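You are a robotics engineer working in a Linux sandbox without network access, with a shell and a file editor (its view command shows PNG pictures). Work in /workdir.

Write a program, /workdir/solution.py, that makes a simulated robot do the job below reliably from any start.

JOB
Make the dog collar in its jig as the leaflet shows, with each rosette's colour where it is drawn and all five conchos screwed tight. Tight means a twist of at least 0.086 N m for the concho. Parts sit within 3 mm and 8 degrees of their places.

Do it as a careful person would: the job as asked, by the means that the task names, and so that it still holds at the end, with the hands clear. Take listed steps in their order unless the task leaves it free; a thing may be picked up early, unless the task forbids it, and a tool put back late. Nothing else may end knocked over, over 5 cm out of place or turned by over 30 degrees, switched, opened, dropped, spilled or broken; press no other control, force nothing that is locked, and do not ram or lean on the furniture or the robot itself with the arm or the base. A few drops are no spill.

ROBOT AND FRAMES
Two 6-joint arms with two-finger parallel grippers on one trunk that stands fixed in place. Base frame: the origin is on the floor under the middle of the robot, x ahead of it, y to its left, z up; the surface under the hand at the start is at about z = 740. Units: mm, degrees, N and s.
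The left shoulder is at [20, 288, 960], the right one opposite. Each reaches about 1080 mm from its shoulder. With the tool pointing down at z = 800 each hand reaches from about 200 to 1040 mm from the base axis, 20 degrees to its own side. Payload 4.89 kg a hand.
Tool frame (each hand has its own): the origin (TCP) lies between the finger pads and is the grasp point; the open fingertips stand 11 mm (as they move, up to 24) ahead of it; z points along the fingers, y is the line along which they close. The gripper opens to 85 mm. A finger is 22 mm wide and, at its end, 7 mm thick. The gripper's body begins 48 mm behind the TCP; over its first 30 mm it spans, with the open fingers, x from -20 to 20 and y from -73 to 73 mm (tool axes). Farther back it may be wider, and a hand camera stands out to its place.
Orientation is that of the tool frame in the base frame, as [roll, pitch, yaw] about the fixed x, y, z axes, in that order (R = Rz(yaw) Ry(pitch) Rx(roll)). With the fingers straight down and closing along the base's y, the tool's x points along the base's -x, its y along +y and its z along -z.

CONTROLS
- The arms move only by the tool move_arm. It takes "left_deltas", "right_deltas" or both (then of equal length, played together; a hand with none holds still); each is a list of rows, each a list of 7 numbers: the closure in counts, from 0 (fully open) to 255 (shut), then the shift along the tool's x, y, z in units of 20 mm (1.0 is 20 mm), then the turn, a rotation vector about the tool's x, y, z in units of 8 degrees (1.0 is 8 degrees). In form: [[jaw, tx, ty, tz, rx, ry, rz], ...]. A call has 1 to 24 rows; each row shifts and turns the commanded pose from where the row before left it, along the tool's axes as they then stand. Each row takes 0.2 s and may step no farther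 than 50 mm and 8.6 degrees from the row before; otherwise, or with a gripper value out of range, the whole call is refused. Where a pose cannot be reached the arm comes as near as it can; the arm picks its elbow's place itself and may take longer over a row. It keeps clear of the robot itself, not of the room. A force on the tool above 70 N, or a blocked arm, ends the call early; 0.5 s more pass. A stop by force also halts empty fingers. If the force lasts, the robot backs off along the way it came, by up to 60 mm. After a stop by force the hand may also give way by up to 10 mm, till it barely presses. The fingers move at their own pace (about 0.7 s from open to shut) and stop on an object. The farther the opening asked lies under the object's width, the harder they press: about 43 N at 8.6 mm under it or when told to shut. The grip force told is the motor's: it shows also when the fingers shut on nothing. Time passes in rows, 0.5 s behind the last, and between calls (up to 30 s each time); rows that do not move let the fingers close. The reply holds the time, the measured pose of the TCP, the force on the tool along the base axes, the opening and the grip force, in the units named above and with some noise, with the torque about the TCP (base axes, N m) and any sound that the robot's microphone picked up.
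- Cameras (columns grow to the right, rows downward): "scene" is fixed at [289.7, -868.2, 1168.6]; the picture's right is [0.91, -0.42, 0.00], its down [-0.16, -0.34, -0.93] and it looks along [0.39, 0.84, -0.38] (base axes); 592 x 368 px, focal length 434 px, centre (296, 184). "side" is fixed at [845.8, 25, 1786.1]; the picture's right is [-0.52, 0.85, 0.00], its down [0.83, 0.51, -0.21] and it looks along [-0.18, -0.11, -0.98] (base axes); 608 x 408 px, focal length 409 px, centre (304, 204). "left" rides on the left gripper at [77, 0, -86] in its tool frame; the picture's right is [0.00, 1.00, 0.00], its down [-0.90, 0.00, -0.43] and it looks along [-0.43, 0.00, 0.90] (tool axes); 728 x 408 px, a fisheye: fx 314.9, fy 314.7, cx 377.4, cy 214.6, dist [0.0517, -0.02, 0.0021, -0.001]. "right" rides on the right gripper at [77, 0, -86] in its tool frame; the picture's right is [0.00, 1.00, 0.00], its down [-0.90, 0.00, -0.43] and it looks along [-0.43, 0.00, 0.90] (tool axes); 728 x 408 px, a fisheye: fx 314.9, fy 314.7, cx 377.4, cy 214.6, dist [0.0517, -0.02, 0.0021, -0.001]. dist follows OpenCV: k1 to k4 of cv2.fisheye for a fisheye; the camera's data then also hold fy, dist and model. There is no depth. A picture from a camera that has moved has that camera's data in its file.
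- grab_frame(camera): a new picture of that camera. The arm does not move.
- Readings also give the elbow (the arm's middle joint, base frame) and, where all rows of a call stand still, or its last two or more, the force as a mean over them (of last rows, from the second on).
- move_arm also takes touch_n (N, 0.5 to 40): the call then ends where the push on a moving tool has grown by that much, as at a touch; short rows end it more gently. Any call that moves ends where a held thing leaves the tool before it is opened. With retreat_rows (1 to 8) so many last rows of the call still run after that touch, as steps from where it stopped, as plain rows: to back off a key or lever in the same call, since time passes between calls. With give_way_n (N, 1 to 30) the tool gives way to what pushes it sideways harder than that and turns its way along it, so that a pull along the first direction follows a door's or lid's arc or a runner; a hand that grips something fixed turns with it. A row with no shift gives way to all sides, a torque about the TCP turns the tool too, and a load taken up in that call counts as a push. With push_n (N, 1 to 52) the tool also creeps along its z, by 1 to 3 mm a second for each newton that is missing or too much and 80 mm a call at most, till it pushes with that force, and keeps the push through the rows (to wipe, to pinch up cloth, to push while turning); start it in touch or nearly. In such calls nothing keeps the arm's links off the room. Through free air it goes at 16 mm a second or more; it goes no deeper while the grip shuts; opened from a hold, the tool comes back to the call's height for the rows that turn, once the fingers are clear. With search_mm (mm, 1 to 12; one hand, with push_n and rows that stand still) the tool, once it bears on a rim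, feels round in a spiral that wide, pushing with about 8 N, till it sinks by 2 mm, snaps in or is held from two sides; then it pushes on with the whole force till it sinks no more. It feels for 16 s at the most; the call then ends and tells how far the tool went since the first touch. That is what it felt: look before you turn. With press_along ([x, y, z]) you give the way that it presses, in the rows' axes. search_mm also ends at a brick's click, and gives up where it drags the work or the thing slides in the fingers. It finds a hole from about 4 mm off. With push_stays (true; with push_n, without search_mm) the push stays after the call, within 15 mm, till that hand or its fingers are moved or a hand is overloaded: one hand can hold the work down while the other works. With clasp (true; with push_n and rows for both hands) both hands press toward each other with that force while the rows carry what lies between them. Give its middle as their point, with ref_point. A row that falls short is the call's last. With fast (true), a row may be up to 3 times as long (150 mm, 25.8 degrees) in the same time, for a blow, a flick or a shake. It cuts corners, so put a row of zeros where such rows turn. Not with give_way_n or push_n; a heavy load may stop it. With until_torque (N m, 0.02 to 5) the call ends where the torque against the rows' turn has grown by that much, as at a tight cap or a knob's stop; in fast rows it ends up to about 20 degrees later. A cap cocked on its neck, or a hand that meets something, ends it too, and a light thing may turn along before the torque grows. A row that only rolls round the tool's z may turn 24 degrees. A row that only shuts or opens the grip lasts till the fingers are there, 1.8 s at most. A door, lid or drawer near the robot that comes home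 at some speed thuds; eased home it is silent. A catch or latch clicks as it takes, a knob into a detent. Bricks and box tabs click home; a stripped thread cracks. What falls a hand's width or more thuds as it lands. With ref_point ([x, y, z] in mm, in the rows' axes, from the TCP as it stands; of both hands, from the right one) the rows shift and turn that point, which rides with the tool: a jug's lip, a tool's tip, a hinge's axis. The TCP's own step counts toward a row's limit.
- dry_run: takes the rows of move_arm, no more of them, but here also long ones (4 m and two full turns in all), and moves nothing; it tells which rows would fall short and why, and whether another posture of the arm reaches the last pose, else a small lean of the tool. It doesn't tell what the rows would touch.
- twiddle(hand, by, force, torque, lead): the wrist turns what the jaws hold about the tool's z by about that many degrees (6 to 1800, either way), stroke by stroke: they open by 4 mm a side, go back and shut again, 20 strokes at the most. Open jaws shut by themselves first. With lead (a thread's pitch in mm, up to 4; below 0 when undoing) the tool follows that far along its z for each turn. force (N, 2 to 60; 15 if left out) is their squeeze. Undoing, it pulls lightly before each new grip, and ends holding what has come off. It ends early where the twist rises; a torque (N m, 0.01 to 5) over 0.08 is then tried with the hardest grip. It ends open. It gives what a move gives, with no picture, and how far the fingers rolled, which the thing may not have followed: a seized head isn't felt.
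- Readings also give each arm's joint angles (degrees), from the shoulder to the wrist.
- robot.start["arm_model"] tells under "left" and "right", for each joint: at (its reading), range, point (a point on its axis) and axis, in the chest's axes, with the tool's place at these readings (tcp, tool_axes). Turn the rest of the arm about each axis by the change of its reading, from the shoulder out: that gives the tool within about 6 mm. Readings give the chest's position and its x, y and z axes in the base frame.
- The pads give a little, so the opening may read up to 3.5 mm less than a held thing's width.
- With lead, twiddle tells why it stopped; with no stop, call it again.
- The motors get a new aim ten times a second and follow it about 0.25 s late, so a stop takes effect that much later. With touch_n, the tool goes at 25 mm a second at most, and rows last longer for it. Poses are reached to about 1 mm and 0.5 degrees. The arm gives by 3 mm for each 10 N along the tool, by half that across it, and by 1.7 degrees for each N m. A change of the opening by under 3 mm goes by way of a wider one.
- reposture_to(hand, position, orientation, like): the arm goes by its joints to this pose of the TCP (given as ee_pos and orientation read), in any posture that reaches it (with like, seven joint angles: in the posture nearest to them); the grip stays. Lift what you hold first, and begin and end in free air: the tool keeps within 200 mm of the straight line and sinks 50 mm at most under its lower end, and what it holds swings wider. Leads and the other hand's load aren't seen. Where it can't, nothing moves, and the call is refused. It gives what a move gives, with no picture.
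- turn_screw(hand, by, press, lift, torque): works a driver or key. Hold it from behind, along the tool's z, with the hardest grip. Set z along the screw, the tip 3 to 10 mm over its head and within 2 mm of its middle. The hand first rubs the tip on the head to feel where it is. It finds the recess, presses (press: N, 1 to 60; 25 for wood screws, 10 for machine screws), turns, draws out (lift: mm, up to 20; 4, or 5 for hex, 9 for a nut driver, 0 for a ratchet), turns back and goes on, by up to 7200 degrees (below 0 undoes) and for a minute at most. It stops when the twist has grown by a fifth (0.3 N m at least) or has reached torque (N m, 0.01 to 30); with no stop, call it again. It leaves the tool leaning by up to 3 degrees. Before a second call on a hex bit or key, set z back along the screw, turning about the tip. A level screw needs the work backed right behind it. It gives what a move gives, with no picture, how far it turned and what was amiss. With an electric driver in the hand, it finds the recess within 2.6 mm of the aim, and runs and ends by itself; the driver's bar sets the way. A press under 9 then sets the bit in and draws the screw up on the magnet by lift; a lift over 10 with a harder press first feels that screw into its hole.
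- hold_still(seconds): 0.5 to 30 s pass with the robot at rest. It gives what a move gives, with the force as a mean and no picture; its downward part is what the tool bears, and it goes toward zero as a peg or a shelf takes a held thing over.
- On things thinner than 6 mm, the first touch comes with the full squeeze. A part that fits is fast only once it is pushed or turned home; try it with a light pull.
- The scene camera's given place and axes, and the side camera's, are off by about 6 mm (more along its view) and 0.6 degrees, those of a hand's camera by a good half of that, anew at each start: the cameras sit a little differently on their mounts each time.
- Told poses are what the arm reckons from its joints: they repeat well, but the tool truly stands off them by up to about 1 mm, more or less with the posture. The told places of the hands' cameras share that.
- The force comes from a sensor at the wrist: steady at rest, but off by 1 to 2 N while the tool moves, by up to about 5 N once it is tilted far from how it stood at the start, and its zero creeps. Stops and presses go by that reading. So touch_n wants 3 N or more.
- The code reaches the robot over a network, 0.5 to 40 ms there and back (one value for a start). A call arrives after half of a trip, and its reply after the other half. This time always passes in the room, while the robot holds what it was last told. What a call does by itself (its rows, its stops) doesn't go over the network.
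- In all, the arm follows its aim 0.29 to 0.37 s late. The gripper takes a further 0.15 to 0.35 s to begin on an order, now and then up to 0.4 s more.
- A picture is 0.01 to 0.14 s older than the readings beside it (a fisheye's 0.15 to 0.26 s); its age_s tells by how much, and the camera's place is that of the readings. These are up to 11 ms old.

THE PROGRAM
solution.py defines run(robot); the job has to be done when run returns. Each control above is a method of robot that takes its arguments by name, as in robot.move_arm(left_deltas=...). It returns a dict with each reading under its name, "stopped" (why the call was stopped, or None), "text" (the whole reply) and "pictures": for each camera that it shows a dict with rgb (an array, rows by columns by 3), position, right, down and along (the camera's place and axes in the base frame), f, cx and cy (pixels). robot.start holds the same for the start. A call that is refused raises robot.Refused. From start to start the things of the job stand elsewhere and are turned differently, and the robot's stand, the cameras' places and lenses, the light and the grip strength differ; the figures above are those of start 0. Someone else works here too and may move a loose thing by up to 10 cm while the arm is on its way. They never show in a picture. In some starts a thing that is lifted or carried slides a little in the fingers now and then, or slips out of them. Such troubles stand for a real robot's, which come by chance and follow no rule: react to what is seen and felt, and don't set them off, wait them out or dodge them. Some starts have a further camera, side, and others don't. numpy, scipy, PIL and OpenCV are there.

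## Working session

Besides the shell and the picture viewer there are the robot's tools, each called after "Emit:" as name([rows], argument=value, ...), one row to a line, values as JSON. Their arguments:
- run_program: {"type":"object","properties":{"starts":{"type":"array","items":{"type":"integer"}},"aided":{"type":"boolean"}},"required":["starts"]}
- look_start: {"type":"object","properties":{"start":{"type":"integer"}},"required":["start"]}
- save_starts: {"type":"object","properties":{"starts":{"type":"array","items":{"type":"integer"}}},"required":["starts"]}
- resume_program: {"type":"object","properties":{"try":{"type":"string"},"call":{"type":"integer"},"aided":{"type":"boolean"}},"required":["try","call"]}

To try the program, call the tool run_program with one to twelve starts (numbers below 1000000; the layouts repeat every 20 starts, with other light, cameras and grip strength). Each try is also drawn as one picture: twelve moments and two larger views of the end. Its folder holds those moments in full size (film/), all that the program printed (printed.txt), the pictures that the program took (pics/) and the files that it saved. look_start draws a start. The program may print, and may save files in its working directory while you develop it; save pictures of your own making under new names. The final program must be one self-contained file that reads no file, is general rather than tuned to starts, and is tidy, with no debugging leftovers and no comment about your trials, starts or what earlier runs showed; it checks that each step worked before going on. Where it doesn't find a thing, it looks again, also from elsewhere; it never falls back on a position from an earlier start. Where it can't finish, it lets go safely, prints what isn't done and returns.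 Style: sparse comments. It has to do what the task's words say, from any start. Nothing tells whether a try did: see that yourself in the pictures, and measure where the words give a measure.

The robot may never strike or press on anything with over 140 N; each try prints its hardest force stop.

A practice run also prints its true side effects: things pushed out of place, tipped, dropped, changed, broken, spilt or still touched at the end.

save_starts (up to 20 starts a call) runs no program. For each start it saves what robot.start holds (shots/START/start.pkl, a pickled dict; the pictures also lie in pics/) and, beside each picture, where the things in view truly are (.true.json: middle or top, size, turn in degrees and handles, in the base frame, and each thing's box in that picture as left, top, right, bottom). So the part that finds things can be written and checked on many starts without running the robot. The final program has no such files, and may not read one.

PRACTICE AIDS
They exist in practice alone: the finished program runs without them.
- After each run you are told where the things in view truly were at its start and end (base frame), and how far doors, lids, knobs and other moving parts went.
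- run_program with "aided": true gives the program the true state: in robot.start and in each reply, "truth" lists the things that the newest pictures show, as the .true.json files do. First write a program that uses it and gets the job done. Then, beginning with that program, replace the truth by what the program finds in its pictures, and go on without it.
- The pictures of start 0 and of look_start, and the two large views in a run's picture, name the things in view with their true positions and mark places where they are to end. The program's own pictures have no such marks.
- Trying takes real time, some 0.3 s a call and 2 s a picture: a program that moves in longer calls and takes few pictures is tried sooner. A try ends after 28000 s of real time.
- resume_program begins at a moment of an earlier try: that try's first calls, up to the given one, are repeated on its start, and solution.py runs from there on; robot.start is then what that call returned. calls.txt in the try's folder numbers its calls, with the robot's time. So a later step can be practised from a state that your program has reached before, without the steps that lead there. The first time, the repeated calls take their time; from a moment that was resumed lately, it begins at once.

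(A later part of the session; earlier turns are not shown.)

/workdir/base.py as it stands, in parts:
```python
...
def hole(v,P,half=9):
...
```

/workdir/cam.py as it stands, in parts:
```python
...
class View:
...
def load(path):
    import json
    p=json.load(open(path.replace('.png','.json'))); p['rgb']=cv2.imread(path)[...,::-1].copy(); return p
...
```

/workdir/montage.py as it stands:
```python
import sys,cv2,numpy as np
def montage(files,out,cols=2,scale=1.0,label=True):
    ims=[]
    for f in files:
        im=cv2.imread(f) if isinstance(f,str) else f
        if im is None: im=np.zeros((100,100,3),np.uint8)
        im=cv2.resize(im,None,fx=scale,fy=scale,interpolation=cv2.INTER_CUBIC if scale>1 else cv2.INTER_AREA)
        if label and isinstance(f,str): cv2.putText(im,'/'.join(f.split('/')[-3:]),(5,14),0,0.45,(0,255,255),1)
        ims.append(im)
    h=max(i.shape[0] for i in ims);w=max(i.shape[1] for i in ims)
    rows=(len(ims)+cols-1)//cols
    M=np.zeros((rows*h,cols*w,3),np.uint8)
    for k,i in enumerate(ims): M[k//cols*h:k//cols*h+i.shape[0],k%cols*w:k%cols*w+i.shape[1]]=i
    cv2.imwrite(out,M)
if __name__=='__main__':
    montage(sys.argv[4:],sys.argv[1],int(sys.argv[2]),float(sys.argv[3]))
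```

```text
  turned 650 -1.8000000000000225 ['stopped in row 7 (left hand): the torque grew by the amount asked; the commanded pose is now the measured one'] [180.0, -160.0]
  torque 0.04 [np.float64(-0.01), np.float64(0.0), np.float64(0.01), np.float64(0.0), np.float64(0.0), np.float64(0.0), np.float64(0.0), np.float64(-0.01), np.float64(0.0), np.float64(0.0), np.float64(0.0), np.float64(0.0)] 23.6
  placed [('large', [484.0, 209.0, 775.0], -90.0, 0), ('small', [484.0, 209.0, 778.0], -87.0, 0), ('conch', [484.0, 209.0, 785.0], -159.0, 0)]
conchos right [(array([-140.,  -48.,  757.]), 0), (array([ 123., -197.,  745.]), 0)]
concho -2 [ 0.32 -0.21 24.9 ]
   side concho (array([ 0.7, -0.9, 20.7]), -89.0, 0) 21.9 24.0 594 []
   hover concho (array([ 0.3, -1. , 20.1]), -88.0, 0) 21.9 23.3 599 []
  down False -3.599193778410836 [-0.3 -1.2 -0.1]
  search [ 0.46  0.56 -5.9 ] ['the right tool went since the first touch: [0.5, 0.9, -0.1]', 'stopped in row 3 (right hand): it sank and bears again, or is held from two sides; the commanded pose is now the measured one']
   set concho (array([ 0.7, -0.8, 20.3]), -88.0, 0) 29.9 0.2 610 []
  turned 910 -62.89965093450406 ['stopped in row 10 (right hand): the torque grew by the amount asked; the commanded pose is now the measured one'] [70.0, -270.0]
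  torque -0.02 [np.float64(0.02), np.float64(-0.04), np.float64(0.08), np.float64(0.11), np.float64(0.13), np.float64(0.16), np.float64(0.21)] 24.2
  placed [('large', [484.0, 42.0, 775.0], -89.0, 0), ('small', [484.0, 42.0, 778.0], -89.0, 0), ('conch', [485.0, 42.0, 785.0], -104.0, 0)]
concho -1 [ 0.01  0.25 25.1 ]
   side concho (array([ 0. , -0.9, 20.5]), 105.0, 0) 21.2 23.8 680 []
   hover concho (array([-0.1, -1.1, 20.1]), 105.0, 0) 21.2 23.6 688 []
  down False -5.699193778410859 [-0.2 -0.5 -0.1]
   set concho (array([ 0.2, -0.6, 20.5]), 106.0, 0) 30.4 0.0 692 []
  turned 910 -50.4 ['stopped in row 10 (right hand): the torque grew by the amount asked; the commanded pose is now the measured one'] [80.0, -260.0]
  torque -0.03 [np.float64(0.11), np.float64(0.15), np.float64(0.15), np.float64(0.2), np.float64(0.24)] 23.1
  placed [('large', [485.0, 99.0, 775.0], -89.0, 0), ('small', [485.0, 98.0, 778.0], -86.0, 0), ('conch', [485.0, 98.0, 785.0], 85.0, 0)]

start 13: the program ran to its end; ended at 674 s after 563 calls; force stops 0; side effects: none; picture: runs/012_start13/film.png
truly, at the start (base frame, mm): face strap middle [520.0, 105.0, 764.0], turned -90.0 degrees; inlay strip middle [580.0, 105.0, 763.0], turned -90.0 degrees; large rosette middle [550.0, 435.0, 763.0], turned -90.0 degrees; large rosette middle [475.0, -155.0, 763.0], turned -90.0 degrees; large rosette middle [405.0, 435.0, 763.0], turned -90.0 degrees; large rosette middle [475.0, -225.0, 763.0], turned -90.0 degrees; large rosette middle [475.0, 365.0, 763.0], turned -90.0 degrees; small rosette middle [405.0, -155.0, 762.0], turned -90.0 degrees; small rosette middle [405.0, 365.0, 762.0], turned -90.0 degrees; small rosette middle [550.0, -225.0, 762.0], turned -90.0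 degrees; small rosette middle [475.0, 435.0, 762.0], turned -90.0 degrees; small rosette middle [405.0, -225.0, 762.0], turned -90.0 degrees; concho middle [661.0, 143.0, 745.0], turned 170.0 degrees; concho middle [626.0, 480.0, 745.0], turned 171.0 degrees; concho middle [482.0, 303.0, 757.0], turned -41.0 degrees; concho middle [639.0, 76.0, 745.0], turned -76.0 degrees
truly, at the end (base frame, mm): face strap middle [458.0, 105.0, 770.0], turned -90.0 degrees; inlay strip middle [446.0, 104.0, 772.0], turned -90.0 degrees; large rosette middle [436.0, 105.0, 774.0], turned -91.0 degrees; large rosette middle [436.0, 49.0, 774.0], turned -90.0 degrees; large rosette middle [436.0, -7.0, 775.0], turned -93.0 degrees; large rosette middle [435.0, 161.0, 775.0], turned -90.0 degrees; large rosette middle [436.0, 216.0, 775.0], turned -89.0 degrees; small rosette middle [437.0, -7.0, 778.0], turned -96.0 degrees; small rosette middle [436.0, 161.0, 778.0], turned -92.0 degrees; small rosette middle [436.0, 49.0, 778.0], turned -90.0 degrees; small rosette middle [435.0, 104.0, 778.0], turned -93.0 degrees; small rosette middle [437.0, 216.0, 778.0], turned -90.0 degrees; concho middle [436.0, 217.0, 784.0], turned 136.0 degrees; concho middle [436.0, 161.0, 785.0], turned -132.0 degrees; concho middle [436.0, 105.0, 786.0], turned 96.0 degrees; concho middle [436.0, -7.0, 784.0], turned -103.0 degrees
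90.0, 0), ('conch', [436.0, 218.0, 784.0], 136.0, 0)]
concho 1 [ 0.76  0.11 25.88]
   side concho (array([ 1.1, -0.1, 21.8]), 170.0, 1) 21.6 20.8 465 []
   hover concho (array([ 0.8,  0. , 21.1]), 170.0, 1) 21.6 21.0 474 []
  down False -5.216384367657724 [0.6 0.1 0.5]
   set concho (array([ 0.8, -0. , 21. ]), 168.0, 0) 30.4 0.0 479 []
  turned 390 -60.60000000000001 ['stopped in row 10 (left hand): the torque grew by the amount asked; the commanded pose is now the measured one'] [130.0, -210.0]
  torque 0.0 [np.float64(0.02), np.float64(0.02), np.float64(0.02), np.float64(0.01), np.float64(0.02), np.float64(0.02), np.float64(0.0), np.float64(0.02), np.float64(0.02), np.float64(0.02), np.float64(0.03), np.float64(0.03)] 20.7
  placed [('large', [436.0, 161.0, 775.0], -90.0, 6), ('small', [436.0, 161.0, 778.0], -91.0, 6), ('conch', [436.0, 161.0, 785.0], -132.0, 0)]
concho 0 [ 0.24 -0.19 25.48]
   side concho (array([-0.3, -0.1, 21.1]), -41.0, 0) 22.0 20.7 539 []
   hover concho (array([-0.1, -0. , 20.6]), -41.0, 0) 22.0 21.4 543 []
  down False -5.116384367657702 [0.4 0.  0.1]
   set concho (array([-0.2,  0.1, 21.1]), -41.0, 0) 30.1 0.1 547 []
  turned 130 85.09965093450403 ['stopped in row 4 (left hand): the torque grew by the amount asked; the commanded pose is now the measured one'] [280.0, -60.0]
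  torque 0.01 [np.float64(0.01), np.float64(0.02), np.float64(0.01), np.float64(0.0), np.float64(0.01), np.float64(0.01), np.float64(0.01), np.float64(0.0), np.float64(0.01), np.float64(0.01), np.float64(0.01), np.float64(0.01)] 20.5
  placed [('large', [435.0, 105.0, 774.0], -90.0, 12), ('small', [435.0, 105.0, 778.0], -92.0, 12), ('conch', [436.0, 105.0, 786.0], 96.0, 0)]
conchos right [(array([119., -29., 745.]), 0)]
concho -2 [ 0.6  -0.67 25.31]
   side concho (array([ 0.5,  0. , 21.2]), -75.0, 0) 21.2 20.8 614 []
   hover concho (array([ 0.3,  0.2, 21.5]), -75.0, 0) 21.2 21.3 619 []
  down False -5.290043116350603 [0.1 0.4 0. ]
   set concho (array([ 0.1,  0.2, 20.9]), -75.0, 0) 30.4 0.0 624 []
  turned 910 -40.699825466986184 ['stopped in row 9 (right hand): the torque grew by the amount asked; the commanded pose is now the measured one'] [100.0, -240.0]
  torque -0.02 [np.float64(0.05), np.float64(0.07), np.float64(0.07), np.float64(0.09), np.float64(0.12), np.float64(0.15), np.float64(0.17), np.float64(0.18)] 20.6
  placed [('large', [436.0, -7.0, 775.0], -93.0, 0), ('small', [437.0, -7.0, 778.0], -96.0, 0), ('conch', [436.0, -7.0, 784.0], -103.0, 0)]

start 15: the program ran to its end; ended at 712 s after 564 calls; force stops 0; side effects: none; picture: runs/012_start15/film.png
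truly, at the start (base frame, mm): face strap middle [570.0, 105.0, 764.0], turned -90.0 degrees; inlay strip middle [630.0, 105.0, 763.0], turned -90.0 degrees; large rosette middle [600.0, 435.0, 763.0], turned -90.0 degrees; large rosette middle [525.0, -155.0, 763.0], turned -90.0 degrees; large rosette middle [455.0, 435.0, 763.0], turned -90.0 degrees; large rosette middle [525.0, -225.0, 763.0], turned -90.0 degrees; large rosette middle [525.0, 365.0, 763.0], turned -90.0 degrees; small rosette middle [455.0, -155.0, 762.0], turned -90.0 degrees; small rosette middle [455.0, 365.0, 762.0], turned -90.0 degrees; small rosette middle [600.0, -225.0, 762.0], turned -90.0 degrees; small rosette middle [525.0, 435.0, 762.0], turned -90.0 degrees; small rosette middle [455.0, -225.0, 762.0], turned -90.0 degrees; concho middle [383.0, 441.0, 745.0], turned 180.0 degrees; concho middle [677.0, 301.0, 745.0], turned 110.0 degrees; concho middle [656.0, 428.0, 757.0], turned -86.0 degrees; concho middle [706.0, 103.0, 745.0], turned 169.0 degrees
truly, at the end (base frame, mm): face strap middle [484.0, 105.0, 770.0], turned -90.0 degrees; inlay strip middle [484.0, 105.0, 772.0], turned -90.0 degrees; large rosette middle [484.0, 105.0, 775.0], turned -91.0 degrees; large rosette middle [484.0, 50.0, 775.0], turned -88.0 degrees; large rosette middle [484.0, -6.0, 775.0], turned -88.0 degrees; large rosette middle [485.0, 161.0, 775.0], turned -90.0 degrees; large rosette middle [484.0, 217.0, 775.0], turned -90.0 degrees; small rosette middle [484.0, -6.0, 778.0], turned -88.0 degrees; small rosette middle [484.0, 161.0, 778.0], turned -91.0 degrees; small rosette middle [484.0, 50.0, 778.0], turned -85.0 degrees; small rosette middle [484.0, 105.0, 778.0], turned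 -91.0 degrees; small rosette middle [484.0, 217.0, 778.0], turned -92.0 degrees; concho middle [484.0, 217.0, 785.0], turned 168.0 degrees; concho middle [484.0, 161.0, 785.0], turned 94.0 degrees; concho middle [484.0, 105.0, 785.0], turned -101.0 degrees; concho middle [484.0, -7.0, 785.0], turned 149.0 degrees
 785.0], 168.0, 0)]
concho 1 [ 0.03  0.37 24.28]
   side concho (array([ 0. ,  0.3, 19.6]), 111.0, 0) 20.5 28.9 477 []
   hover concho (array([-0.1,  0.2, 19.4]), 112.0, 0) 20.5 28.8 484 []
  down False -6.323459809884298 [-1.  -0.9 -0.3]
   set concho (array([ 1.3, -0.4, 19.8]), 112.0, 0) 29.5 0.1 489 []
  turned 910 -35.90000000000001 ['stopped in row 9 (left hand): the torque grew by the amount asked; the commanded pose is now the measured one'] [150.0, -190.0]
  torque 0.0 [np.float64(0.12), np.float64(0.11), np.float64(0.13), np.float64(0.19), np.float64(0.23)] 28.5
  placed [('large', [485.0, 161.0, 775.0], -90.0, 0), ('small', [484.0, 161.0, 778.0], -91.0, 0), ('conch', [484.0, 161.0, 785.0], 94.0, 0)]
concho 0 [ 0.46  0.17 24.77]
   side concho (array([ 1. , -0.1, 20.1]), -86.0, 0) 22.0 28.7 557 []
   hover concho (array([ 0.6,  0.1, 20.1]), -86.0, 0) 22.0 28.2 560 []
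  down False -4.223459809884275 [-0.4 -0.6 -0.8]
   set concho (array([ 1.3, -0.2, 22.1]), -84.0, 0) 30.0 0.1 564 []
  turned 910 -61.89999999999999 ['stopped in row 10 (left hand): the torque grew by the amount asked; the commanded pose is now the measured one'] [130.0, -210.0]
  torque 0.0 [np.float64(0.03), np.float64(-0.03), np.float64(0.13), np.float64(0.14), np.float64(0.16), np.float64(0.22)] 28.7
  placed [('face ', [484.0, 105.0, 770.0], -90.0, 0), ('inlay', [484.0, 105.0, 772.0], -90.0, 0), ('large', [484.0, 104.0, 775.0], -91.0, 0), ('small', [484.0, 104.0, 778.0], -91.0, 0), ('conch', [484.0, 105.0, 785.0], -101.0, 0)]
conchos right [(array([136.,  -2., 745.]), 0)]
concho -2 [ 0.02 -0.72 25.03]
   side concho (array([ 0.4,  0.7, 20.1]), 168.0, 0) 21.5 29.2 649 []
   hover concho (array([ 0.1,  0.6, 19.9]), 168.0, 0) 21.5 28.6 656 []
  down False -3.8640252574866736 [-0.4 -0.9  0.1]
  search [-0.59  0.96 -6.66] ['the right tool went since the first touch: [-0.4, 1.5, -2.3]', 'stopped in row 3 (right hand): it sank and bears again, or is held from two sides; the commanded pose is now the measured one']
   set concho (array([-0.7,  0.3, 19.5]), 159.0, 0) 29.5 0.1 666 []
  turned 910 -30.898429196496146 ['stopped in row 9 (right hand): the torque grew by the amount asked; the commanded pose is now the measured one'] [110.0, -230.0]
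  torque -0.01 [np.float64(0.11), np.float64(0.12), np.float64(0.14), np.float64(0.19), np.float64(0.2)] 29.5
  placed [('large', [484.0, -6.0, 775.0], -88.0, 0), ('small', [484.0, -6.0, 778.0], -88.0, 0), ('conch', [484.0, -7.0, 785.0], 149.0, 0)]

start 16: the program ran to its end; ended at 687 s after 553 calls; force stops 0; side effects: none; picture: runs/012_start16/film.png
truly, at the start (base frame, mm): face strap middle [670.0, 5.0, 764.0], turned -90.0 degrees; inlay strip middle [730.0, 5.0, 763.0], turned -90.0 degrees; large rosette middle [700.0, 335.0, 763.0], turned -90.0 degrees; large rosette middle [625.0, -255.0, 763.0], turned -90.0 degrees; large rosette middle [555.0, 335.0, 763.0], turned -90.0 degrees; large rosette middle [625.0, -325.0, 763.0], turned -90.0 degrees; large rosette middle [625.0, 265.0, 763.0], turned -90.0 degrees; small rosette middle [555.0, -255.0, 762.0], turned -90.0 degrees; small rosette middle [555.0, 265.0, 762.0], turned -90.0 degrees; small rosette middle [700.0, -325.0, 762.0], turned -90.0 degrees; small rosette middle [625.0, 335.0, 762.0], turned -90.0 degrees; small rosette middle [555.0, -325.0, 762.0], turned -90.0 degrees; concho middle [531.0, 432.0, 745.0], turned -24.0 degrees; concho middle [809.0, 230.0, 745.0], turned 2.0 degrees; concho middle [794.0, 169.0, 745.0], turned -173.0 degrees; concho middle [484.0, -50.0, 745.0], turned -86.0 degrees
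truly, at the end (base frame, mm): face strap middle [585.0, 7.0, 770.0], turned -90.0 degrees; inlay strip middle [586.0, 7.0, 772.0], turned -90.0 degrees; large rosette middle [585.0, 7.0, 775.0], turned -89.0 degrees; large rosette middle [585.0, -50.0, 775.0], turned -72.0 degrees; large rosette middle [584.0, -106.0, 775.0], turned -91.0 degrees; large rosette middle [586.0, 63.0, 775.0], turned -90.0 degrees; large rosette middle [586.0, 119.0, 775.0], turned -107.0 degrees; small rosette middle [585.0, -106.0, 778.0], turned -91.0 degrees; small rosette middle [586.0, 63.0, 778.0], turned -88.0 degrees; small rosette middle [585.0, -50.0, 778.0], turned -90.0 degrees; small rosette middle [586.0, 7.0, 778.0], turned -89.0 degrees; small rosette middle [586.0, 119.0, 778.0], turned -110.0 degrees; concho middle [586.0, 118.0, 787.0], turned -132.0 degrees; concho middle [586.0, 62.0, 785.0], turned -10.0 degrees; concho middle [585.0, 6.0, 786.0], turned -86.0 degrees; concho middle [585.0, -106.0, 785.0], turned -99.0 degrees
  hover concho (array([ 0. ,  1.4, 21.1]), 2.0, 0) 22.1 26.4 452 []
  down False -1.0834903053097378 [-0.7 -1.1  0.7]
  search [ 1.97 -2.9  -4.18] ['the left tool went since the first touch: [1.2, -2.6, -2.6]', 'stopped in row 3 (left hand): it sank and bears again, or is held from two sides; the commanded pose is now the measured one']
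   set concho (array([ 0.9,  0.3, 20.1]), 4.0, 7) 29.9 0.0 470 []
  turned 910 -7.100349067090933 ['stopped in row 8 (left hand): the torque grew by the amount asked; the commanded pose is now the measured one'] [190.0, -160.0]
  torque 0.0 [np.float64(0.1), np.float64(0.1), np.float64(0.1), np.float64(0.15), np.float64(0.19), np.float64(0.21)] 27.0
  placed [('large', [586.0, 62.0, 775.0], -90.0, 0), ('small', [586.0, 62.0, 778.0], -88.0, 0), ('conch', [586.0, 61.0, 785.0], -10.0, 0)]
concho 0 [ 0.04  0.29 25.62]
   side concho (array([ 0.2,  1.2, 21.5]), -173.0, 0) 21.6 26.5 542 []
   hover concho (array([ 0.1,  0.5, 21.1]), -173.0, 0) 21.6 26.6 547 []
  down False -4.983490305309715 [-0.5  0.3  1.7]
   set concho (array([-0.1,  0.4, 21.2]), -172.0, 0) 29.6 0.0 552 []
  turned 390 -45.00034906549597 ['stopped in row 10 (left hand): the torque grew by the amount asked; the commanded pose is now the measured one'] [150.0, -190.0]
  torque -0.02 [np.float64(0.04), np.float64(0.04), np.float64(0.04), np.float64(0.02), np.float64(0.03), np.float64(0.03), np.float64(0.02), np.float64(0.04), np.float64(0.04), np.float64(0.04), np.float64(0.04), np.float64(0.04)] 26.8
  placed [('face ', [586.0, 7.0, 770.0], -90.0, 0), ('inlay', [586.0, 7.0, 772.0], -90.0, 0), ('large', [586.0, 6.0, 775.0], -89.0, 0), ('small', [586.0, 6.0, 778.0], -89.0, 0), ('conch', [586.0, 6.0, 786.0], -86.0, 0)]
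conchos right [(array([-186.,  -55.,  745.]), 0)]
concho -2 [ 0.47 -0.2  25.51]
   side concho (array([ 0.4,  0.8, 20.7]), -86.0, 0) 22.1 26.7 629 []
   hover concho (array([ 0.2,  0.7, 21.4]), -85.0, 0) 22.1 27.3 632 []
  down False -5.285370572966144 [-0.5  1.3  0.5]
   set concho (array([ 0.3,  0.8, 20.9]), -85.0, 0) 29.9 0.0 637 []
  turned 910 -58.9 ['stopped in row 10 (right hand): the torque grew by the amount asked; the commanded pose is now the measured one'] [100.0, -250.0]
  torque 0.0 [np.float64(0.0), np.float64(0.08), np.float64(0.11), np.float64(0.13), np.float64(0.16), np.float64(0.17)] 27.0
  placed [('large', [584.0, -106.0, 775.0], -91.0, 0), ('small', [585.0, -106.0, 778.0], -91.0, 0), ('conch', [585.0, -106.0, 785.0], -99.0, 0)]

start 18: the program ran to its end; ended at 662 s after 525 calls; force stops 0; side effects: none; picture: runs/012_start18/film.png
truly, at the start (base frame, mm): face strap middle [620.0, 105.0, 764.0], turned -90.0 degrees; inlay strip middle [680.0, 105.0, 763.0], turned -90.0 degrees; large rosette middle [650.0, 435.0, 763.0], turned -90.0 degrees; large rosette middle [575.0, -155.0, 763.0], turned -90.0 degrees; large rosette middle [505.0, 435.0, 763.0], turned -90.0 degrees; large rosette middle [575.0, -225.0, 763.0], turned -90.0 degrees; large rosette middle [575.0, 365.0, 763.0], turned -90.0 degrees; small rosette middle [505.0, -155.0, 762.0], turned -90.0 degrees; small rosette middle [505.0, 365.0, 762.0], turned -90.0 degrees; small rosette middle [650.0, -225.0, 762.0], turned -90.0 degrees; small rosette middle [575.0, 435.0, 762.0], turned -90.0 degrees; small rosette middle [505.0, -225.0, 762.0], turned -90.0 degrees; concho middle [745.0, 284.0, 745.0], turned -170.0 degrees; concho middle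 [460.0, 532.0, 745.0], turned -60.0 degrees; concho middle [741.0, 466.0, 745.0], turned -79.0 degrees; concho middle [721.0, -164.0, 751.0], turned 180.0 degrees
truly, at the end (base frame, mm): face strap middle [535.0, 104.0, 770.0], turned -90.0 degrees; inlay strip middle [535.0, 104.0, 772.0], turned -90.0 degrees; large rosette middle [535.0, 104.0, 775.0], turned -91.0 degrees; large rosette middle [535.0, 48.0, 775.0], turned -90.0 degrees; large rosette middle [535.0, -8.0, 775.0], turned -90.0 degrees; large rosette middle [535.0, 160.0, 775.0], turned -91.0 degrees; large rosette middle [535.0, 216.0, 775.0], turned -90.0 degrees; small rosette middle [535.0, -8.0, 778.0], turned -90.0 degrees; small rosette middle [535.0, 160.0, 778.0], turned -91.0 degrees; small rosette middle [535.0, 48.0, 778.0], turned -90.0 degrees; small rosette middle [535.0, 104.0, 778.0], turned -91.0 degrees; small rosette middle [535.0, 216.0, 778.0], turned -88.0 degrees; concho middle [535.0, 216.0, 785.0], turned 175.0 degrees; concho middle [535.0, 160.0, 785.0], turned -81.0 degrees; concho middle [535.0, 104.0, 785.0], turned -92.0 degrees; concho middle [722.0, -164.0, 751.0], turned 180.0 degrees
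ver small rosette (array([ 1.5, -0.4, 20.4]), -90.0, 2) 30.0 42.1 368 []
  down True -5.998019603335024 [1.  0.8 0.3]
  placed [-1.   1.  -7.2] (-90.0, 0)
conchos left [(array([125., 179., 745.]), 0), (array([-160.,  427.,  745.]), 0), (array([121., 361., 745.]), 0)]
concho 2 [ 0.36 -0.08 25.37]
   side concho (array([ 0.4, -0.3, 21.1]), -170.0, 0) 21.4 42.0 406 []
   hover concho (array([ 0.1, -0.2, 20.7]), -169.0, 0) 21.4 41.9 412 []
  down False -5.3283076069853905 [1.1 0.4 0.4]
   set concho (array([-0.1, -0.2, 20.9]), -169.0, 0) 30.4 0.0 416 []
  turned 910 -47.5 ['stopped in row 10 (left hand): the torque grew by the amount asked; the commanded pose is now the measured one'] [130.0, -210.0]
  torque 0.03 [np.float64(0.11), np.float64(0.11), np.float64(0.15), np.float64(0.17), np.float64(0.2)] 42.2
  placed [('large', [535.0, 216.0, 775.0], -90.0, 0), ('small', [534.0, 216.0, 778.0], -88.0, 0), ('conch', [534.0, 216.0, 785.0], 175.0, 0)]
concho 1 [ 0.48 -0.12 25.77]
   side concho (array([ 0.5, -0.5, 21.1]), -68.0, 0) 20.5 42.2 490 []
   hover concho (array([ 0.7, -0.4, 21.4]), -69.0, 0) 20.5 41.7 498 []
  down False -5.128307606985459 [0.6 0.9 1. ]
   set concho (array([ 0.5, -0.2, 21.1]), -68.0, 0) 30.4 0.2 502 []
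  turned 910 -29.500174533013816 ['stopped in row 8 (left hand): the torque grew by the amount asked; the commanded pose is now the measured one'] [160.0, -190.0]
  torque 0.01 [np.float64(0.07), np.float64(0.08), np.float64(0.11), np.float64(0.15), np.float64(0.19), np.float64(0.21)] 41.7
  placed [('large', [535.0, 161.0, 775.0], -91.0, 0), ('small', [535.0, 161.0, 778.0], -91.0, 0), ('conch', [534.0, 161.0, 785.0], -81.0, 0)]
concho 0 [-0.18  0.21 24.77]
   side concho (array([ 0.7,  0. , 20.4]), -79.0, 0) 21.4 41.4 574 []
   hover concho (array([ 0.1, -0.7, 19.9]), -79.0, 0) 21.4 41.6 579 []
  down False -6.128307606985459 [1.  0.4 1.5]
   set concho (array([ 0.2, -0.6, 20.1]), -79.0, 0) 30.4 0.1 584 []
  turned 910 -61.7 ['stopped in row 10 (left hand): the torque grew by the amount asked; the commanded pose is now the measured one'] [130.0, -210.0]
  torque 0.02 [np.float64(0.03), np.float64(-0.06), np.float64(0.13), np.float64(0.18), np.float64(0.19)] 41.7
  placed [('face ', [535.0, 104.0, 770.0], -90.0, 0), ('inlay', [535.0, 104.0, 772.0], -90.0, 0), ('large', [535.0, 104.0, 775.0], -91.0, 0), ('small', [535.0, 104.0, 778.0], -91.0, 0), ('conch', [535.0, 104.0, 785.0], -92.0, 0)]
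conchos right [(array([ 102., -269.,  751.]), 50)]
```

```bash
cd /workdir; grep -H -E "STOP|MOVED|lost|blocked|Traceback" runs/012_*/printed.txt | cut -c1-250; echo; head -22 runs/012_start13/printed.txt | cut -c1-200; echo; for s in 1 3 4 6 7 8 11 12 13 15 16 18; do echo $s $(grep -E "^   hover (large|small|face|inlay)" runs/012_start$s/printed.txt | sed -E 's/.*array\(\[(.*)\]\), (.*), (.*)\).*/[\1|\2|\3]/' | tr -d ' ' | tr '\n' ' '); done
```

```text
runs/012_start8/printed.txt:blocked [-0.36 -0.36  9.53]

calib right 26 [-0.63  2.57  2.36  0.18  0.19  0.09] 0.08996477617467004 [ 0.99 -0.07  0.79]
calib left 26 [-2.73 -3.17 -5.6  -0.07  0.09  0.1 ] 0.10578363065240579 [1.92 0.26 0.82]
face strap [ 0.   0.  -1.4]
   grip face strap (array([-0.2,  1.2, 18.9]), -90.0, 0) 28.1 21.3 80 []
   side face strap (array([ 0.4,  1.5, 19.6]), -90.0, 0) 28.1 21.1 83 []
   hover face strap (array([-0.1,  2.2, 19.1]), -90.0, 0) 28.1 20.3 88 []
  down False -1.9387693777293862 [0.3 0.1 0.4]
  placed (array([457.92, 105.26, 769.92]), -90.0, 179)
inlay strip [ 0.  0. -1.]
   grip inlay strip (array([ 0.2,  1. , 20.5]), -90.0, 0) 14.8 20.6 109 []
   side inlay strip (array([ 0. ,  2.1, 20.4]), -90.0, 0) 14.8 20.7 112 []
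   hover inlay strip (array([ 0.1,  1.6, 20.4]), -90.0, 1) 14.8 20.7 125 []
  down False -1.996172684200019 [-0.2  0.5  1. ]
  placed (array([445.92, 105.26, 773.92]), -90.0, 141)
large rosette 2 [0. 0. 2.]
   r [-1.09 -0.18 20.68]
   side large rosette (array([-1.5, -0.1, 19.1]), -90.0, 1) 40.0 20.6 142 []
   hover large rosette (array([-1.4,  0.9, 19. ]), -90.0, 1) 40.0 20.1 147 []
  down True -9.24623703056659 [0.3 0.1 0.3]
  placed [  0.    0.  -11.2] (-90.0, 14)
large rosette 0 [0. 0. 2.]
   r [-0.02  0.06 20.88]

1 [0.2,-1.2,18.8|-90.0|0] [0.2,-0.9,21.5|-90.0|0] [0.2,1.1,18.6|-90.0|1] [0.1,1.1,19.2|-90.0|0] [-0.4,1.9,18.1|-90.0|0] [0.,1.1,18.1|-90.0|1] [-0.4,1.,18.5|-90.0|1] [0.1,1.7,19.8|-90.0|1] [-1.1,1.5,20.1|-90.0|1] [-0.3,1.6,19.2|-90.0|1] [-0.4,1.7,19.2|-90.0|0] [0.3,1.5,20.1|-90.0|1]
3 [-0.5,-0.9,18.9|-90.0|0] [-0.1,-1.7,20.5|-90.0|0] [-0.8,-0.2,18.1|-90.0|1] [0.3,-1.2,18.6|-90.0|1] [1.9,-0.7,18.1|-90.0|1] [0.4,-0.5,18.8|-90.0|1] [-0.2,0.,18.4|-90.0|0] [0.3,0.,20.3|-90.0|1] [0.,-0.3,18.9|-90.0|1] [0.8,0.3,19.7|-90.0|1] [0.5,-0.1,20.7|-90.0|1] [1.1,-0.5,19.2|-90.0|1]
4 [-0.1,-1.2,20.3|-90.0|0] [0.1,-1.6,20.3|-90.0|0] [0.6,0.3,19.5|-90.0|1] [-0.4,1.1,17.5|-90.0|4] [0.5,0.9,18.3|-90.0|0] [-0.8,0.5,18.2|-90.0|1] [-0.3,0.4,17.8|-90.0|1] [0.1,0.6,20.6|-91.0|2] [0.1,1.2,19.5|-90.0|0] [-0.6,0.2,19.5|-90.0|1] [0.8,0.5,20.4|-90.0|1] [0.4,0.6,20.2|-90.0|1]
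6 [0.1,0.8,19.3|-90.0|0] [-0.2,0.9,21.3|-90.0|0] [0.1,0.2,19.2|-90.0|1] [0.1,0.6,13.9|-121.0|1] [-0.2,0.5,18.7|-90.0|1] [-0.,-0.2,18.1|-90.0|1] [0.2,0.3,19.1|-90.0|1] [-0.5,0.3,19.2|-90.0|2] [-0.1,0.2,19.4|-90.0|1] [0.4,0.6,20.2|-91.0|4] [0.3,0.,19.2|-90.0|1] [0.1,0.6,19.6|-90.0|1]
7 [0.4,-0.5,20.2|-90.0|0] [-0.2,0.6,20.6|-90.0|0] [0.3,1.,19.|-90.0|1] [0.,1.6,19.|-89.0|0] [0.8,2.,16.8|-103.0|1] [2.2,1.,18.3|-90.0|0] [-0.6,0.7,18.8|-90.0|1] [0.9,0.9,20.5|-90.0|0] [0.2,0.7,19.4|-90.0|1] [0.,1.2,20.5|-90.0|1] [0.9,2.1,16.|-103.0|1] [0.4,1.7,20.3|-90.0|1]
8 [-0.2,1.,19.5|-90.0|1] [-0.2,1.3,21.2|-90.0|0] [-0.2,0.3,17.9|-90.0|1] [0.4,-0.2,18.6|-90.0|1] [-0.6,-0.1,19.1|-90.0|1] [-1.2,-0.3,19.1|-90.0|0] [0.9,-0.7,18.6|-90.0|0] [0.1,-0.6,20.1|-90.0|0] [0.4,-0.8,19.5|-90.0|1] [1.3,-0.6,18.7|-93.0|5] [0.3,0.3,20.2|-90.0|1] [0.6,-0.1,19.4|-90.0|1]
11 [-0.6,-0.6,19.3|-90.0|0] [-0.6,-0.9,21.5|-90.0|0] [-0.,0.3,19.|-90.0|1] [1.3,0.5,18.4|-90.0|1] [0.5,0.4,19.1|-90.0|1] [0.3,0.4,18.3|-90.0|1] [1.6,1.,18.1|-90.0|1] [0.5,0.,19.9|-90.0|1] [0.6,0.2,20.1|-90.0|1] [0.5,0.4,19.6|-90.0|1] [1.9,1.1,19.5|-90.0|1] [0.4,1.,19.2|-90.0|1]
12 [0.1,-0.8,20.1|-90.0|0] [0.1,-1.,19.8|-90.0|0] [-0.1,-1.9,17.6|-90.0|0] [0.5,-2.1,19.|-90.0|0] [-0.3,-1.5,18.1|-91.0|0] [-0.2,-0.7,17.8|-90.0|0] [-0.2,-0.1,18.|-90.0|1] [0.5,-0.3,19.6|-90.0|2] [-0.,-0.7,19.3|-90.0|1] [0.7,-0.8,20.3|-90.0|1] [-0.1,-1.6,19.8|-90.0|0] [-0.7,-1.5,20.5|-90.0|1]
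13 [-0.1,2.2,19.1|-90.0|0] [0.1,1.6,20.4|-90.0|1] [-1.4,0.9,19.|-90.0|1] [-0.3,-0.1,19.4|-90.0|0] [0.8,0.5,18.7|-90.0|1] [1.1,0.2,17.3|-90.0|1] [0.,0.1,19.|-90.0|0] [-0.6,0.,19.6|-90.0|1] [1.1,0.5,19.4|-90.0|2] [-0.5,-0.1,20.1|-90.0|1] [0.8,0.2,20.2|-90.0|1] [0.1,0.6,19.7|-90.0|2]
15 [-0.2,-1.2,20.|-90.0|1] [0.2,-1.7,20.6|-90.0|0] [-0.4,0.4,18.8|-90.0|0] [1.6,-0.1,18.2|-90.0|1] [1.2,-0.1,18.4|-90.0|0] [1.5,0.5,18.8|-90.0|0] [0.3,-0.1,19.4|-90.0|1] [0.2,-0.,19.|-90.0|1] [0.4,0.4,21.|-90.0|1] [1.5,0.,19.2|-90.0|1] [1.1,0.6,19.5|-90.0|1] [0.9,0.4,19.2|-90.0|1]
16 [-0.4,0.8,18.8|-90.0|0] [0.,1.1,21.3|-90.0|0] [-0.,0.9,19.1|-90.0|0] [0.6,0.7,18.3|-90.0|1] [0.5,1.5,19.2|-90.0|1] [-0.5,0.2,16.|-74.0|1] [0.1,0.8,19.2|-90.0|1] [-1.3,0.6,19.8|-90.0|1] [-0.,0.9,20.|-90.0|1] [-0.6,0.3,20.3|-90.0|1] [-0.4,1.4,19.9|-90.0|0] [0.2,0.6,19.7|-90.0|1]
18 [0.1,-1.1,19.4|-90.0|0] [0.4,-1.,21.3|-90.0|0] [-0.4,-0.5,18.2|-90.0|1] [1.1,-0.7,18.8|-90.0|1] [1.2,0.2,18.8|-90.0|1] [-0.3,0.,18.9|-90.0|1] [0.2,-0.5,19.6|-90.0|1] [0.6,0.2,19.7|-90.0|1] [0.2,-0.2,19.9|-90.0|1] [-0.6,0.3,18.9|-90.0|1] [0.9,-0.1,20.5|-90.0|1] [1.5,-0.4,20.4|-90.0|2]
```

```bash
cd /workdir && cat > lg.py <<'E'
import pickle,glob,numpy as np,cv2,functools
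from cam import *
from montage import montage
np.set_printoptions(precision=2,suppress=True,linewidth=200)
S=(1,3,4,6,7,8,11,12,13,15,16,18)
@functools.lru_cache(2)
def L(s,run=12): return pickle.load(open(f'runs/{run:03d}_start{s}/log.pkl','rb'))
def views(s,pred,run=12):
    out=[]
    for e in L(s,run)[2]:
        if e[1]=='cal': continue
        t=e[1] if isinstance(e[1],tuple) else (e[1],)
        if not (pred(t) if callable(pred) else t[0]==pred): continue
        v=View(e[2],e[3]); v.side=e[0]; v.tag=t; v.tp=e[4]; v.tR=Rot.from_quat(e[5]); v.op=e[6]; v.truth=e[7] if len(e)>7 else None; out.append(v)
    return out
def H(s,side,run=12): return [e[2] for e in L(s,run)[2] if e[1]=='cal' and e[0]==side][0]
def M(ims,cols,scale=1,out='v/a.png'): montage([np.ascontiguousarray(i[...,::-1]) for i in ims],out,cols,scale)
E
python3 -c "
from lg import *
for s in S:
  C=L(s)[0]
  for side in('left','right'):
    E=H(s,side)[2]-C
    o={}
    for v in views(s,lambda t:t[0] in('hover','side','gripped')):
        if v.side!=side: continue
        t=min([t for t in v.truth if t['name']==v.tag[1]],key=lambda t:np.linalg.norm(np.array(t['centre'])-v.tp),default=None)
        if t is None: continue
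        d=np.array(t['centre'])-v.tp
        if np.linalg.norm(d)>30: continue
        o.setdefault('strip' if 'st' in v.tag[1] else 'r',[]).append(d)
    print(s,side,'E',E,'true-told x(strip)',np.mean(o.get('strip',[[0,0,0]]),0)[0].round(2),'y',np.mean(o['r'],0)[1].round(2))
"; grep -B3 -A3 -E "\), -(121|103|74)\.0" runs/012_start{6,7,16}/printed.txt | grep -v concho | grep -B3 -A3 "rosette (" | cut -c1-160 | head -40
```

```text
1 left E [-1.36  0.69  0.47] true-told x(strip) 0.38 y 0.77
1 right E [-0.31  1.48  0.94] true-told x(strip) 0.0 y -0.2
3 left E [-1.9   0.32  0.78] true-told x(strip) 0.43 y -0.91
3 right E [-1.02 -0.07  0.17] true-told x(strip) 0.0 y 0.06
4 left E [-1.29  1.09  0.13] true-told x(strip) 0.12 y -0.36
4 right E [-1.31  0.49 -0.24] true-told x(strip) 0.0 y 0.14
6 left E [1.42 0.67 0.88] true-told x(strip) -0.42 y -0.31
6 right E [0.55 0.27 0.85] true-told x(strip) 0.0 y -0.16
7 left E [0.21 1.67 0.5 ] true-told x(strip) -0.2 y 0.06
7 right E [0.22 1.53 0.72] true-told x(strip) 0.0 y -0.63
8 left E [1.66 0.06 0.67] true-told x(strip) -0.32 y -0.22
8 right E [ 0.55 -0.56  0.42] true-told x(strip) 0.0 y -0.02
11 left E [-1.    0.27  0.68] true-told x(strip) 0.1 y 0.34
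11 right E [-0.79 -0.17 -0.06] true-told x(strip) 0.0 y 0.4
12 left E [-0.64 -1.5   0.11] true-told x(strip) -0.4 y -0.02
12 right E [-0.77 -0.96 -0.3 ] true-told x(strip) 0.0 y 0.14
13 left E [1.92 0.26 0.82] true-told x(strip) -0.32 y 0.01
13 right E [ 0.99 -0.07  0.79] true-told x(strip) 0.0 y 0.07
15 left E [-1.33 -0.78  1.12] true-told x(strip) -0.07 y 0.94
15 right E [-1.13  0.32  2.26] true-told x(strip) 0.0 y -0.01
16 left E [0.25 0.84 0.88] true-told x(strip) 0.52 y 0.04
16 right E [0.32 0.54 0.49] true-told x(strip) 0.0 y 0.06
18 left E [-1.02 -0.23  0.73] true-told x(strip) -0.2 y -0.11
18 right E [-0.95  0.12  0.4 ] true-told x(strip) 0.0 y -0.24
runs/012_start6/printed.txt-  placed [  0.    0.  -10.2] (-90.0, 0)
runs/012_start6/printed.txt-large rosette 0 [0. 0. 2.]
runs/012_start6/printed.txt-   r [-0.06 -0.27 20.32]
runs/012_start6/printed.txt:   side large rosette (array([-0.1,  0.4, 14.3]), -121.0, 1) 38.8 43.0 167 []
runs/012_start6/printed.txt:   hover large rosette (array([ 0.1,  0.6, 13.9]), -121.0, 1) 38.4 42.4 171 []
runs/012_start6/printed.txt-  down True -9.711328528740296 [-0.6  0.3  0.6]
runs/012_start6/printed.txt-  placed [  0.    1.  -10.2] (-116.0, 0)
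runs/012_start6/printed.txt-large rosette -2 [0. 0. 2.]
--
runs/012_start7/printed.txt-  placed [  0.    1.  -10.2] (-89.0, 0)
runs/012_start7/printed.txt-large rosette -2 [0. 0. 2.]
runs/012_start7/printed.txt-   r [ 0.57  0.41 20.7 ]
runs/012_start7/printed.txt:   side large rosette (array([ 0.8,  1.3, 16.2]), -103.0, 0) 38.8 26.2 175 []
runs/012_start7/printed.txt:   hover large rosette (array([ 0.8,  2. , 16.8]), -103.0, 1) 38.8 25.3 182 []
runs/012_start7/printed.txt-  down True -9.828173278916665 [-0.6  0.1  0.4]
runs/012_start7/printed.txt-  placed [  0.    2.  -10.2] (-107.0, 0)
runs/012_start7/printed.txt-large rosette -1 [0. 0. 2.]
--
runs/012_start7/printed.txt-small rosette 1 [0. 0. 1.]
runs/012_start7/printed.txt-   r [ 1.16  0.04 20.6 ]
runs/012_start7/printed.txt-   side small rosette (array([ 0.9,  1.4, 16.1]), -102.0, 1) 29.0 26.0 308 []
runs/012_start7/printed.txt:   hover small rosette (array([ 0.9,  2.1, 16. ]), -103.0, 1) 29.0 25.4 311 []
runs/012_start7/printed.txt-  down True -6.068032612357456 [-0.2  0.1  0.7]
runs/012_start7/printed.txt-  placed [ 0.   2.  -7.2] (-108.0, 0)
runs/012_start7/printed.txt-small rosette 0 [0. 0. 1.]
--
runs/012_start16/printed.txt-  placed [  0.    0.  -10.2] (-90.0, 0)
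runs/012_start16/printed.txt-large rosette -1 [0. 0. 2.]
runs/012_start16/printed.txt-   r [-0.21  0.78 19.81]
runs/012_start16/printed.txt:   side large rosette (array([-0.7,  0.6, 15.9]), -74.0, 1) 38.5 26.3 203 []
runs/012_start16/printed.txt:   hover large rosette (array([-0.5,  0.2, 16. ]), -74.0, 1) 38.5 25.6 206 []
runs/012_start16/printed.txt-  down True -9.715223235874987 [-0.2 -0.3 -0.1]
runs/012_start16/printed.txt-  placed [  0.   -1.  -10.2] (-70.0, 0)
runs/012_start16/printed.txt-large rosette 1 [0. 0. 2.]
```

```bash
cd /workdir && python3 -c "
from lg import *
import base
for s in (13,12):
  print(s,H(s,'left')[2]-L(s)[0])
  for v in views(s,lambda t:t[0] in('jig','gripped','hover','above'))[:14]:
    print(v.side,v.tag[:2],'cam in tool',v.tR.inv().apply(v.p0-v.tp),(v.tR.inv()*Rot.from_matrix(v.R0)).as_rotvec(degrees=True),end=' ')
    if v.tag[0] in('gripped','hover') and v.tag[1]!='inlay strip':
        h=base.hole(v,v.tp+v.tR.apply([0,0,18.5]),5)
        t=min([t for t in v.truth if t['name']==v.tag[1]],key=lambda t:np.linalg.norm(np.array(t['centre'])-v.tp))
        print('hole-tcp',None if h is None else h[0]-v.tp,'truth-tcp',t['centre']-v.tp,end='')
    print()
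" | cut -c1-220
```

```text
13 [1.92 0.26 0.82]
right ('jig',) cam in tool [ 75.75  -0.28 -85.03] [-20.02 -19.93  88.35] 
left ('jig',) cam in tool [ 75.45   0.22 -85.43] [-20.07 -19.95  88.38] 
left ('above', 'face strap') cam in tool [ 76.8    1.33 -85.36] [-19.94 -19.94  88.39] 
left ('gripped', 'face strap') cam in tool [ 76.95   1.62 -85.46] [-19.93 -19.93  88.37] hole-tcp [  1.78  -0.48 -18.5 ] truth-tcp [ -0.7  -0.4 -18.8]
left ('hover', 'face strap') cam in tool [ 77.15   1.83 -85.46] [-19.9  -19.96  88.44] hole-tcp [  1.81  -0.45 -18.5 ] truth-tcp [  0.3  -0.3 -19. ]
left ('above', 'inlay strip') cam in tool [ 77.15   1.22 -85.31] [-19.98 -19.93  88.42] 
left ('gripped', 'inlay strip') cam in tool [ 76.75   1.29 -85.61] [-19.97 -19.9   88.4 ] 
left ('hover', 'inlay strip') cam in tool [ 77.1    1.38 -85.33] [-20.04 -19.96  88.42] 
left ('above', 'large rosette') cam in tool [ 75.4    0.25 -85.34] [-19.98 -20.02  88.38] 
left ('hover', 'large rosette') cam in tool [ 75.1    0.41 -85.56] [-20.01 -20.05  88.43] hole-tcp None truth-tcp [ -0.5   0.6 -18.9]
left ('above', 'large rosette') cam in tool [ 75.4   -0.07 -85.2 ] [-20.03 -19.95  88.36] 
left ('hover', 'large rosette') cam in tool [ 75.4    0.25 -85.4 ] [-19.99 -19.96  88.39] hole-tcp None truth-tcp [ -1.6  -0.3 -19.3]
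left ('above', 'large rosette') cam in tool [ 75.45   0.31 -85.07] [-20.07 -20.01  88.39] 
left ('hover', 'large rosette') cam in tool [ 75.35   0.14 -85.37] [-20.04 -19.96  88.43] hole-tcp None truth-tcp [ -2.7   0.2 -18.6]
12 [-0.64 -1.5   0.11]
right ('jig',) cam in tool [ 77.5   -1.13 -85.1 ] [-19.97 -20.02  88.42] 
left ('jig',) cam in tool [ 77.3   -1.55 -85.5 ] [-19.88 -19.97  88.4 ] 
left ('above', 'face strap') cam in tool [ 75.35  -0.54 -85.33] [-20.04 -20.05  88.45] 
left ('gripped', 'face strap') cam in tool [ 75.5   -0.42 -85.26] [-20.   -20.16  88.48] hole-tcp [ -0.75   0.22 -18.5 ] truth-tcp [ -0.4   1.6 -18.4]
left ('hover', 'face strap') cam in tool [ 75.15  -0.59 -85.03] [-20.03 -20.05  88.5 ] hole-tcp [ -0.74   0.25 -18.5 ] truth-tcp [ -0.1   1.6 -19.3]
left ('above', 'inlay strip') cam in tool [ 75.5   -0.85 -85.27] [-20.06 -20.07  88.41] 
left ('gripped', 'inlay strip') cam in tool [ 75.4   -0.67 -85.14] [-20.   -20.05  88.4 ] 
left ('hover', 'inlay strip') cam in tool [ 75.15  -0.58 -85.73] [-19.98 -20.07  88.47] 
left ('above', 'large rosette') cam in tool [ 77.5   -1.6  -85.07] [-19.96 -20.05  88.43] 
left ('hover', 'large rosette') cam in tool [ 77.65  -1.99 -85.64] [-19.97 -20.03  88.43] hole-tcp None truth-tcp [  0.8  -0.4 -16.8]
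left ('above', 'large rosette') cam in tool [ 77.35  -1.63 -85.47] [-19.91 -20.02  88.49] 
left ('hover', 'large rosette') cam in tool [ 77.2   -1.59 -85.5 ] [-19.93 -20.1   88.46] hole-tcp [  0.99  -1.84 -18.5 ] truth-tcp [  0.1  -0.6 -18.2]
left ('above', 'large rosette') cam in tool [ 77.26  -1.74 -85.23] [-19.93 -20.06  88.39] 
left ('hover', 'large rosette') cam in tool [ 77.75  -1.69 -85.34] [-19.89 -20.    88.46] hole-tcp None truth-tcp [  1.    0.  -17.3]
```

```bash
cd /workdir && python3 -c "
from lg import *
import json
for s in (13,12,3,8):
  C=L(s)[0]
  st=pickle.load(open(f'shots/{s}/start.pkl','rb')); print(s,st['chest position'],st['chest axes'])
  for side in('left','right'):
    V=[v for v in views(s,lambda t:True) if v.side==side]
    A=np.vstack([np.hstack([v.R0,np.eye(3)]) for v in V]); b=np.concatenate([v.tp-v.p0 for v in V])
    x=np.linalg.lstsq(A,b,rcond=1e-3)[0]; r=(A@x-b).reshape(-1,3)
    print(s,side,'m',x[:3],'b',x[3:],'res',r.std(0),'E',H(s,side)[2]-C)
    X=np.array([[1,*(v.tp-C)/100] for v in V]); print('   slope',np.linalg.lstsq(X,r,rcond=None)[0][1:].ravel())
"; python3 -c "
import json;print(json.load(open('/workdir/runs/012_start13/pics/000_left.json')))"
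```

```text
13 [-0.1, 0.1, 960.1] [[1.0, 0.0, 0.0], [0.0, 1.0, 0.0], [0.0, 0.0, 1.0]]
13 left m [  0.07  37.18 100.47] b [ -1.57  -0.22 -10.7 ] res [0.15 0.14 0.14] E [1.92 0.26 0.82]
   slope [ 0.02 -0.01 -0.04 -0.01 -0.01 -0.04 -0.   -0.01  0.06]
13 right m [  0.16  32.32 110.95] b [-1.03 -0.08  1.29] res [0.15 0.15 0.16] E [ 0.99 -0.07  0.79]
   slope [-0.01  0.02 -0.   -0.    0.04 -0.02 -0.02  0.14  0.15]
12 [-0.2, 0.1, 959.8] [[1.0, 0.0004, 0.0], [-0.0004, 1.0, 0.0], [0.0, 0.0, 1.0]]
12 left m [  0.16  27.2  121.5 ] b [ 0.59  1.64 12.58] res [0.15 0.15 0.17] E [-0.64 -1.5   0.11]
   slope [-0.    0.01  0.02 -0.02 -0.01 -0.01  0.05 -0.    0.04]
12 right m [  0.19  31.58 112.57] b [0.4  0.79 3.08] res [0.13 0.16 0.15] E [-0.77 -0.96 -0.3 ]
   slope [-0.03  0.04  0.01 -0.04 -0.02 -0.   -0.05  0.06 -0.04]
3 [0.1, 0.1, 960.0] [[1.0, 0.0, 0.0], [0.0, 1.0, 0.0], [0.0, 0.0, 1.0]]
3 left m [  0.06  32.71 109.92] b [ 1.28  0.86 -0.14] res [0.12 0.15 0.15] E [-1.9   0.32  0.78]
   slope [-0.02  0.02  0.03  0.01  0.04  0.01  0.02 -0.04  0.09]
3 right m [  0.16  27.32 121.27] b [ 0.77  0.1  12.79] res [0.14 0.15 0.2 ] E [-1.02 -0.07  0.17]
   slope [ 0.03  0.01  0.1  -0.01 -0.02  0.    0.09  0.08 -0.1 ]
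8 [0.0, 0.0, 960.1] [[1.0, 0.0, 0.0], [0.0, 1.0, 0.0], [0.0, 0.0, 1.0]]
8 left m [  0.02  29.36 117.  ] b [-1.21  0.29  7.48] res [0.16 0.14 0.15] E [1.66 0.06 0.67]
   slope [-0.   -0.    0.02  0.01 -0.02 -0.01 -0.09 -0.03  0.08]
8 right m [  3.13  38.55 115.42] b [-8.27 -2.86  2.44] res [0.13 0.15 0.14] E [ 0.55 -0.56  0.42]
   slope [ 0.05  0.01  0.02  0.01 -0.    0.    0.03  0.06  0.  ]
{'position': [468.3, 311.5, 1151.0], 'right': [-0.0003, 1.0, 0.0004], 'down': [0.9023, -0.0, 0.4313], 'along': [0.4313, 0.0004, -0.9023], 'f': 314.9, 'cx': 377.4, 'cy': 214.6, 'fy': 314.7, 'dist': [0.0517, -0.02, 0.0021, -0.001], 'model': 'fisheye', 'age_s': 0.218}
```

```bash
cd /workdir && python3 -c "
from lg import *
z=[]
for s in S:
  for side in('left','right'):
    z.append(np.mean([v.tR.inv().apply(v.p0-v.tp)[2] for v in views(s,lambda t:True) if v.side==side]))
print(np.array(z))
ims=[]
for s in (1,6,12,15):
    V=views(s,'side')
    for v in [V[0],V[1],V[4],V[7],V[11],V[-1]]: ims.append(v.rgb[:330,130:620])
M(ims,4,0.75)
M([v.rgb for v in views(8,'survey')],2,1,'v/b.png')
"
```

```text
[-85.39 -84.99 -85.35 -84.93 -85.42 -84.31 -85.59 -85.3  -85.41 -85.03 -85.53 -85.18 -85.57 -85.31 -85.39 -84.98 -85.37 -84.92 -85.47 -85.04 -85.58 -85.32 -85.61 -85.25]
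```

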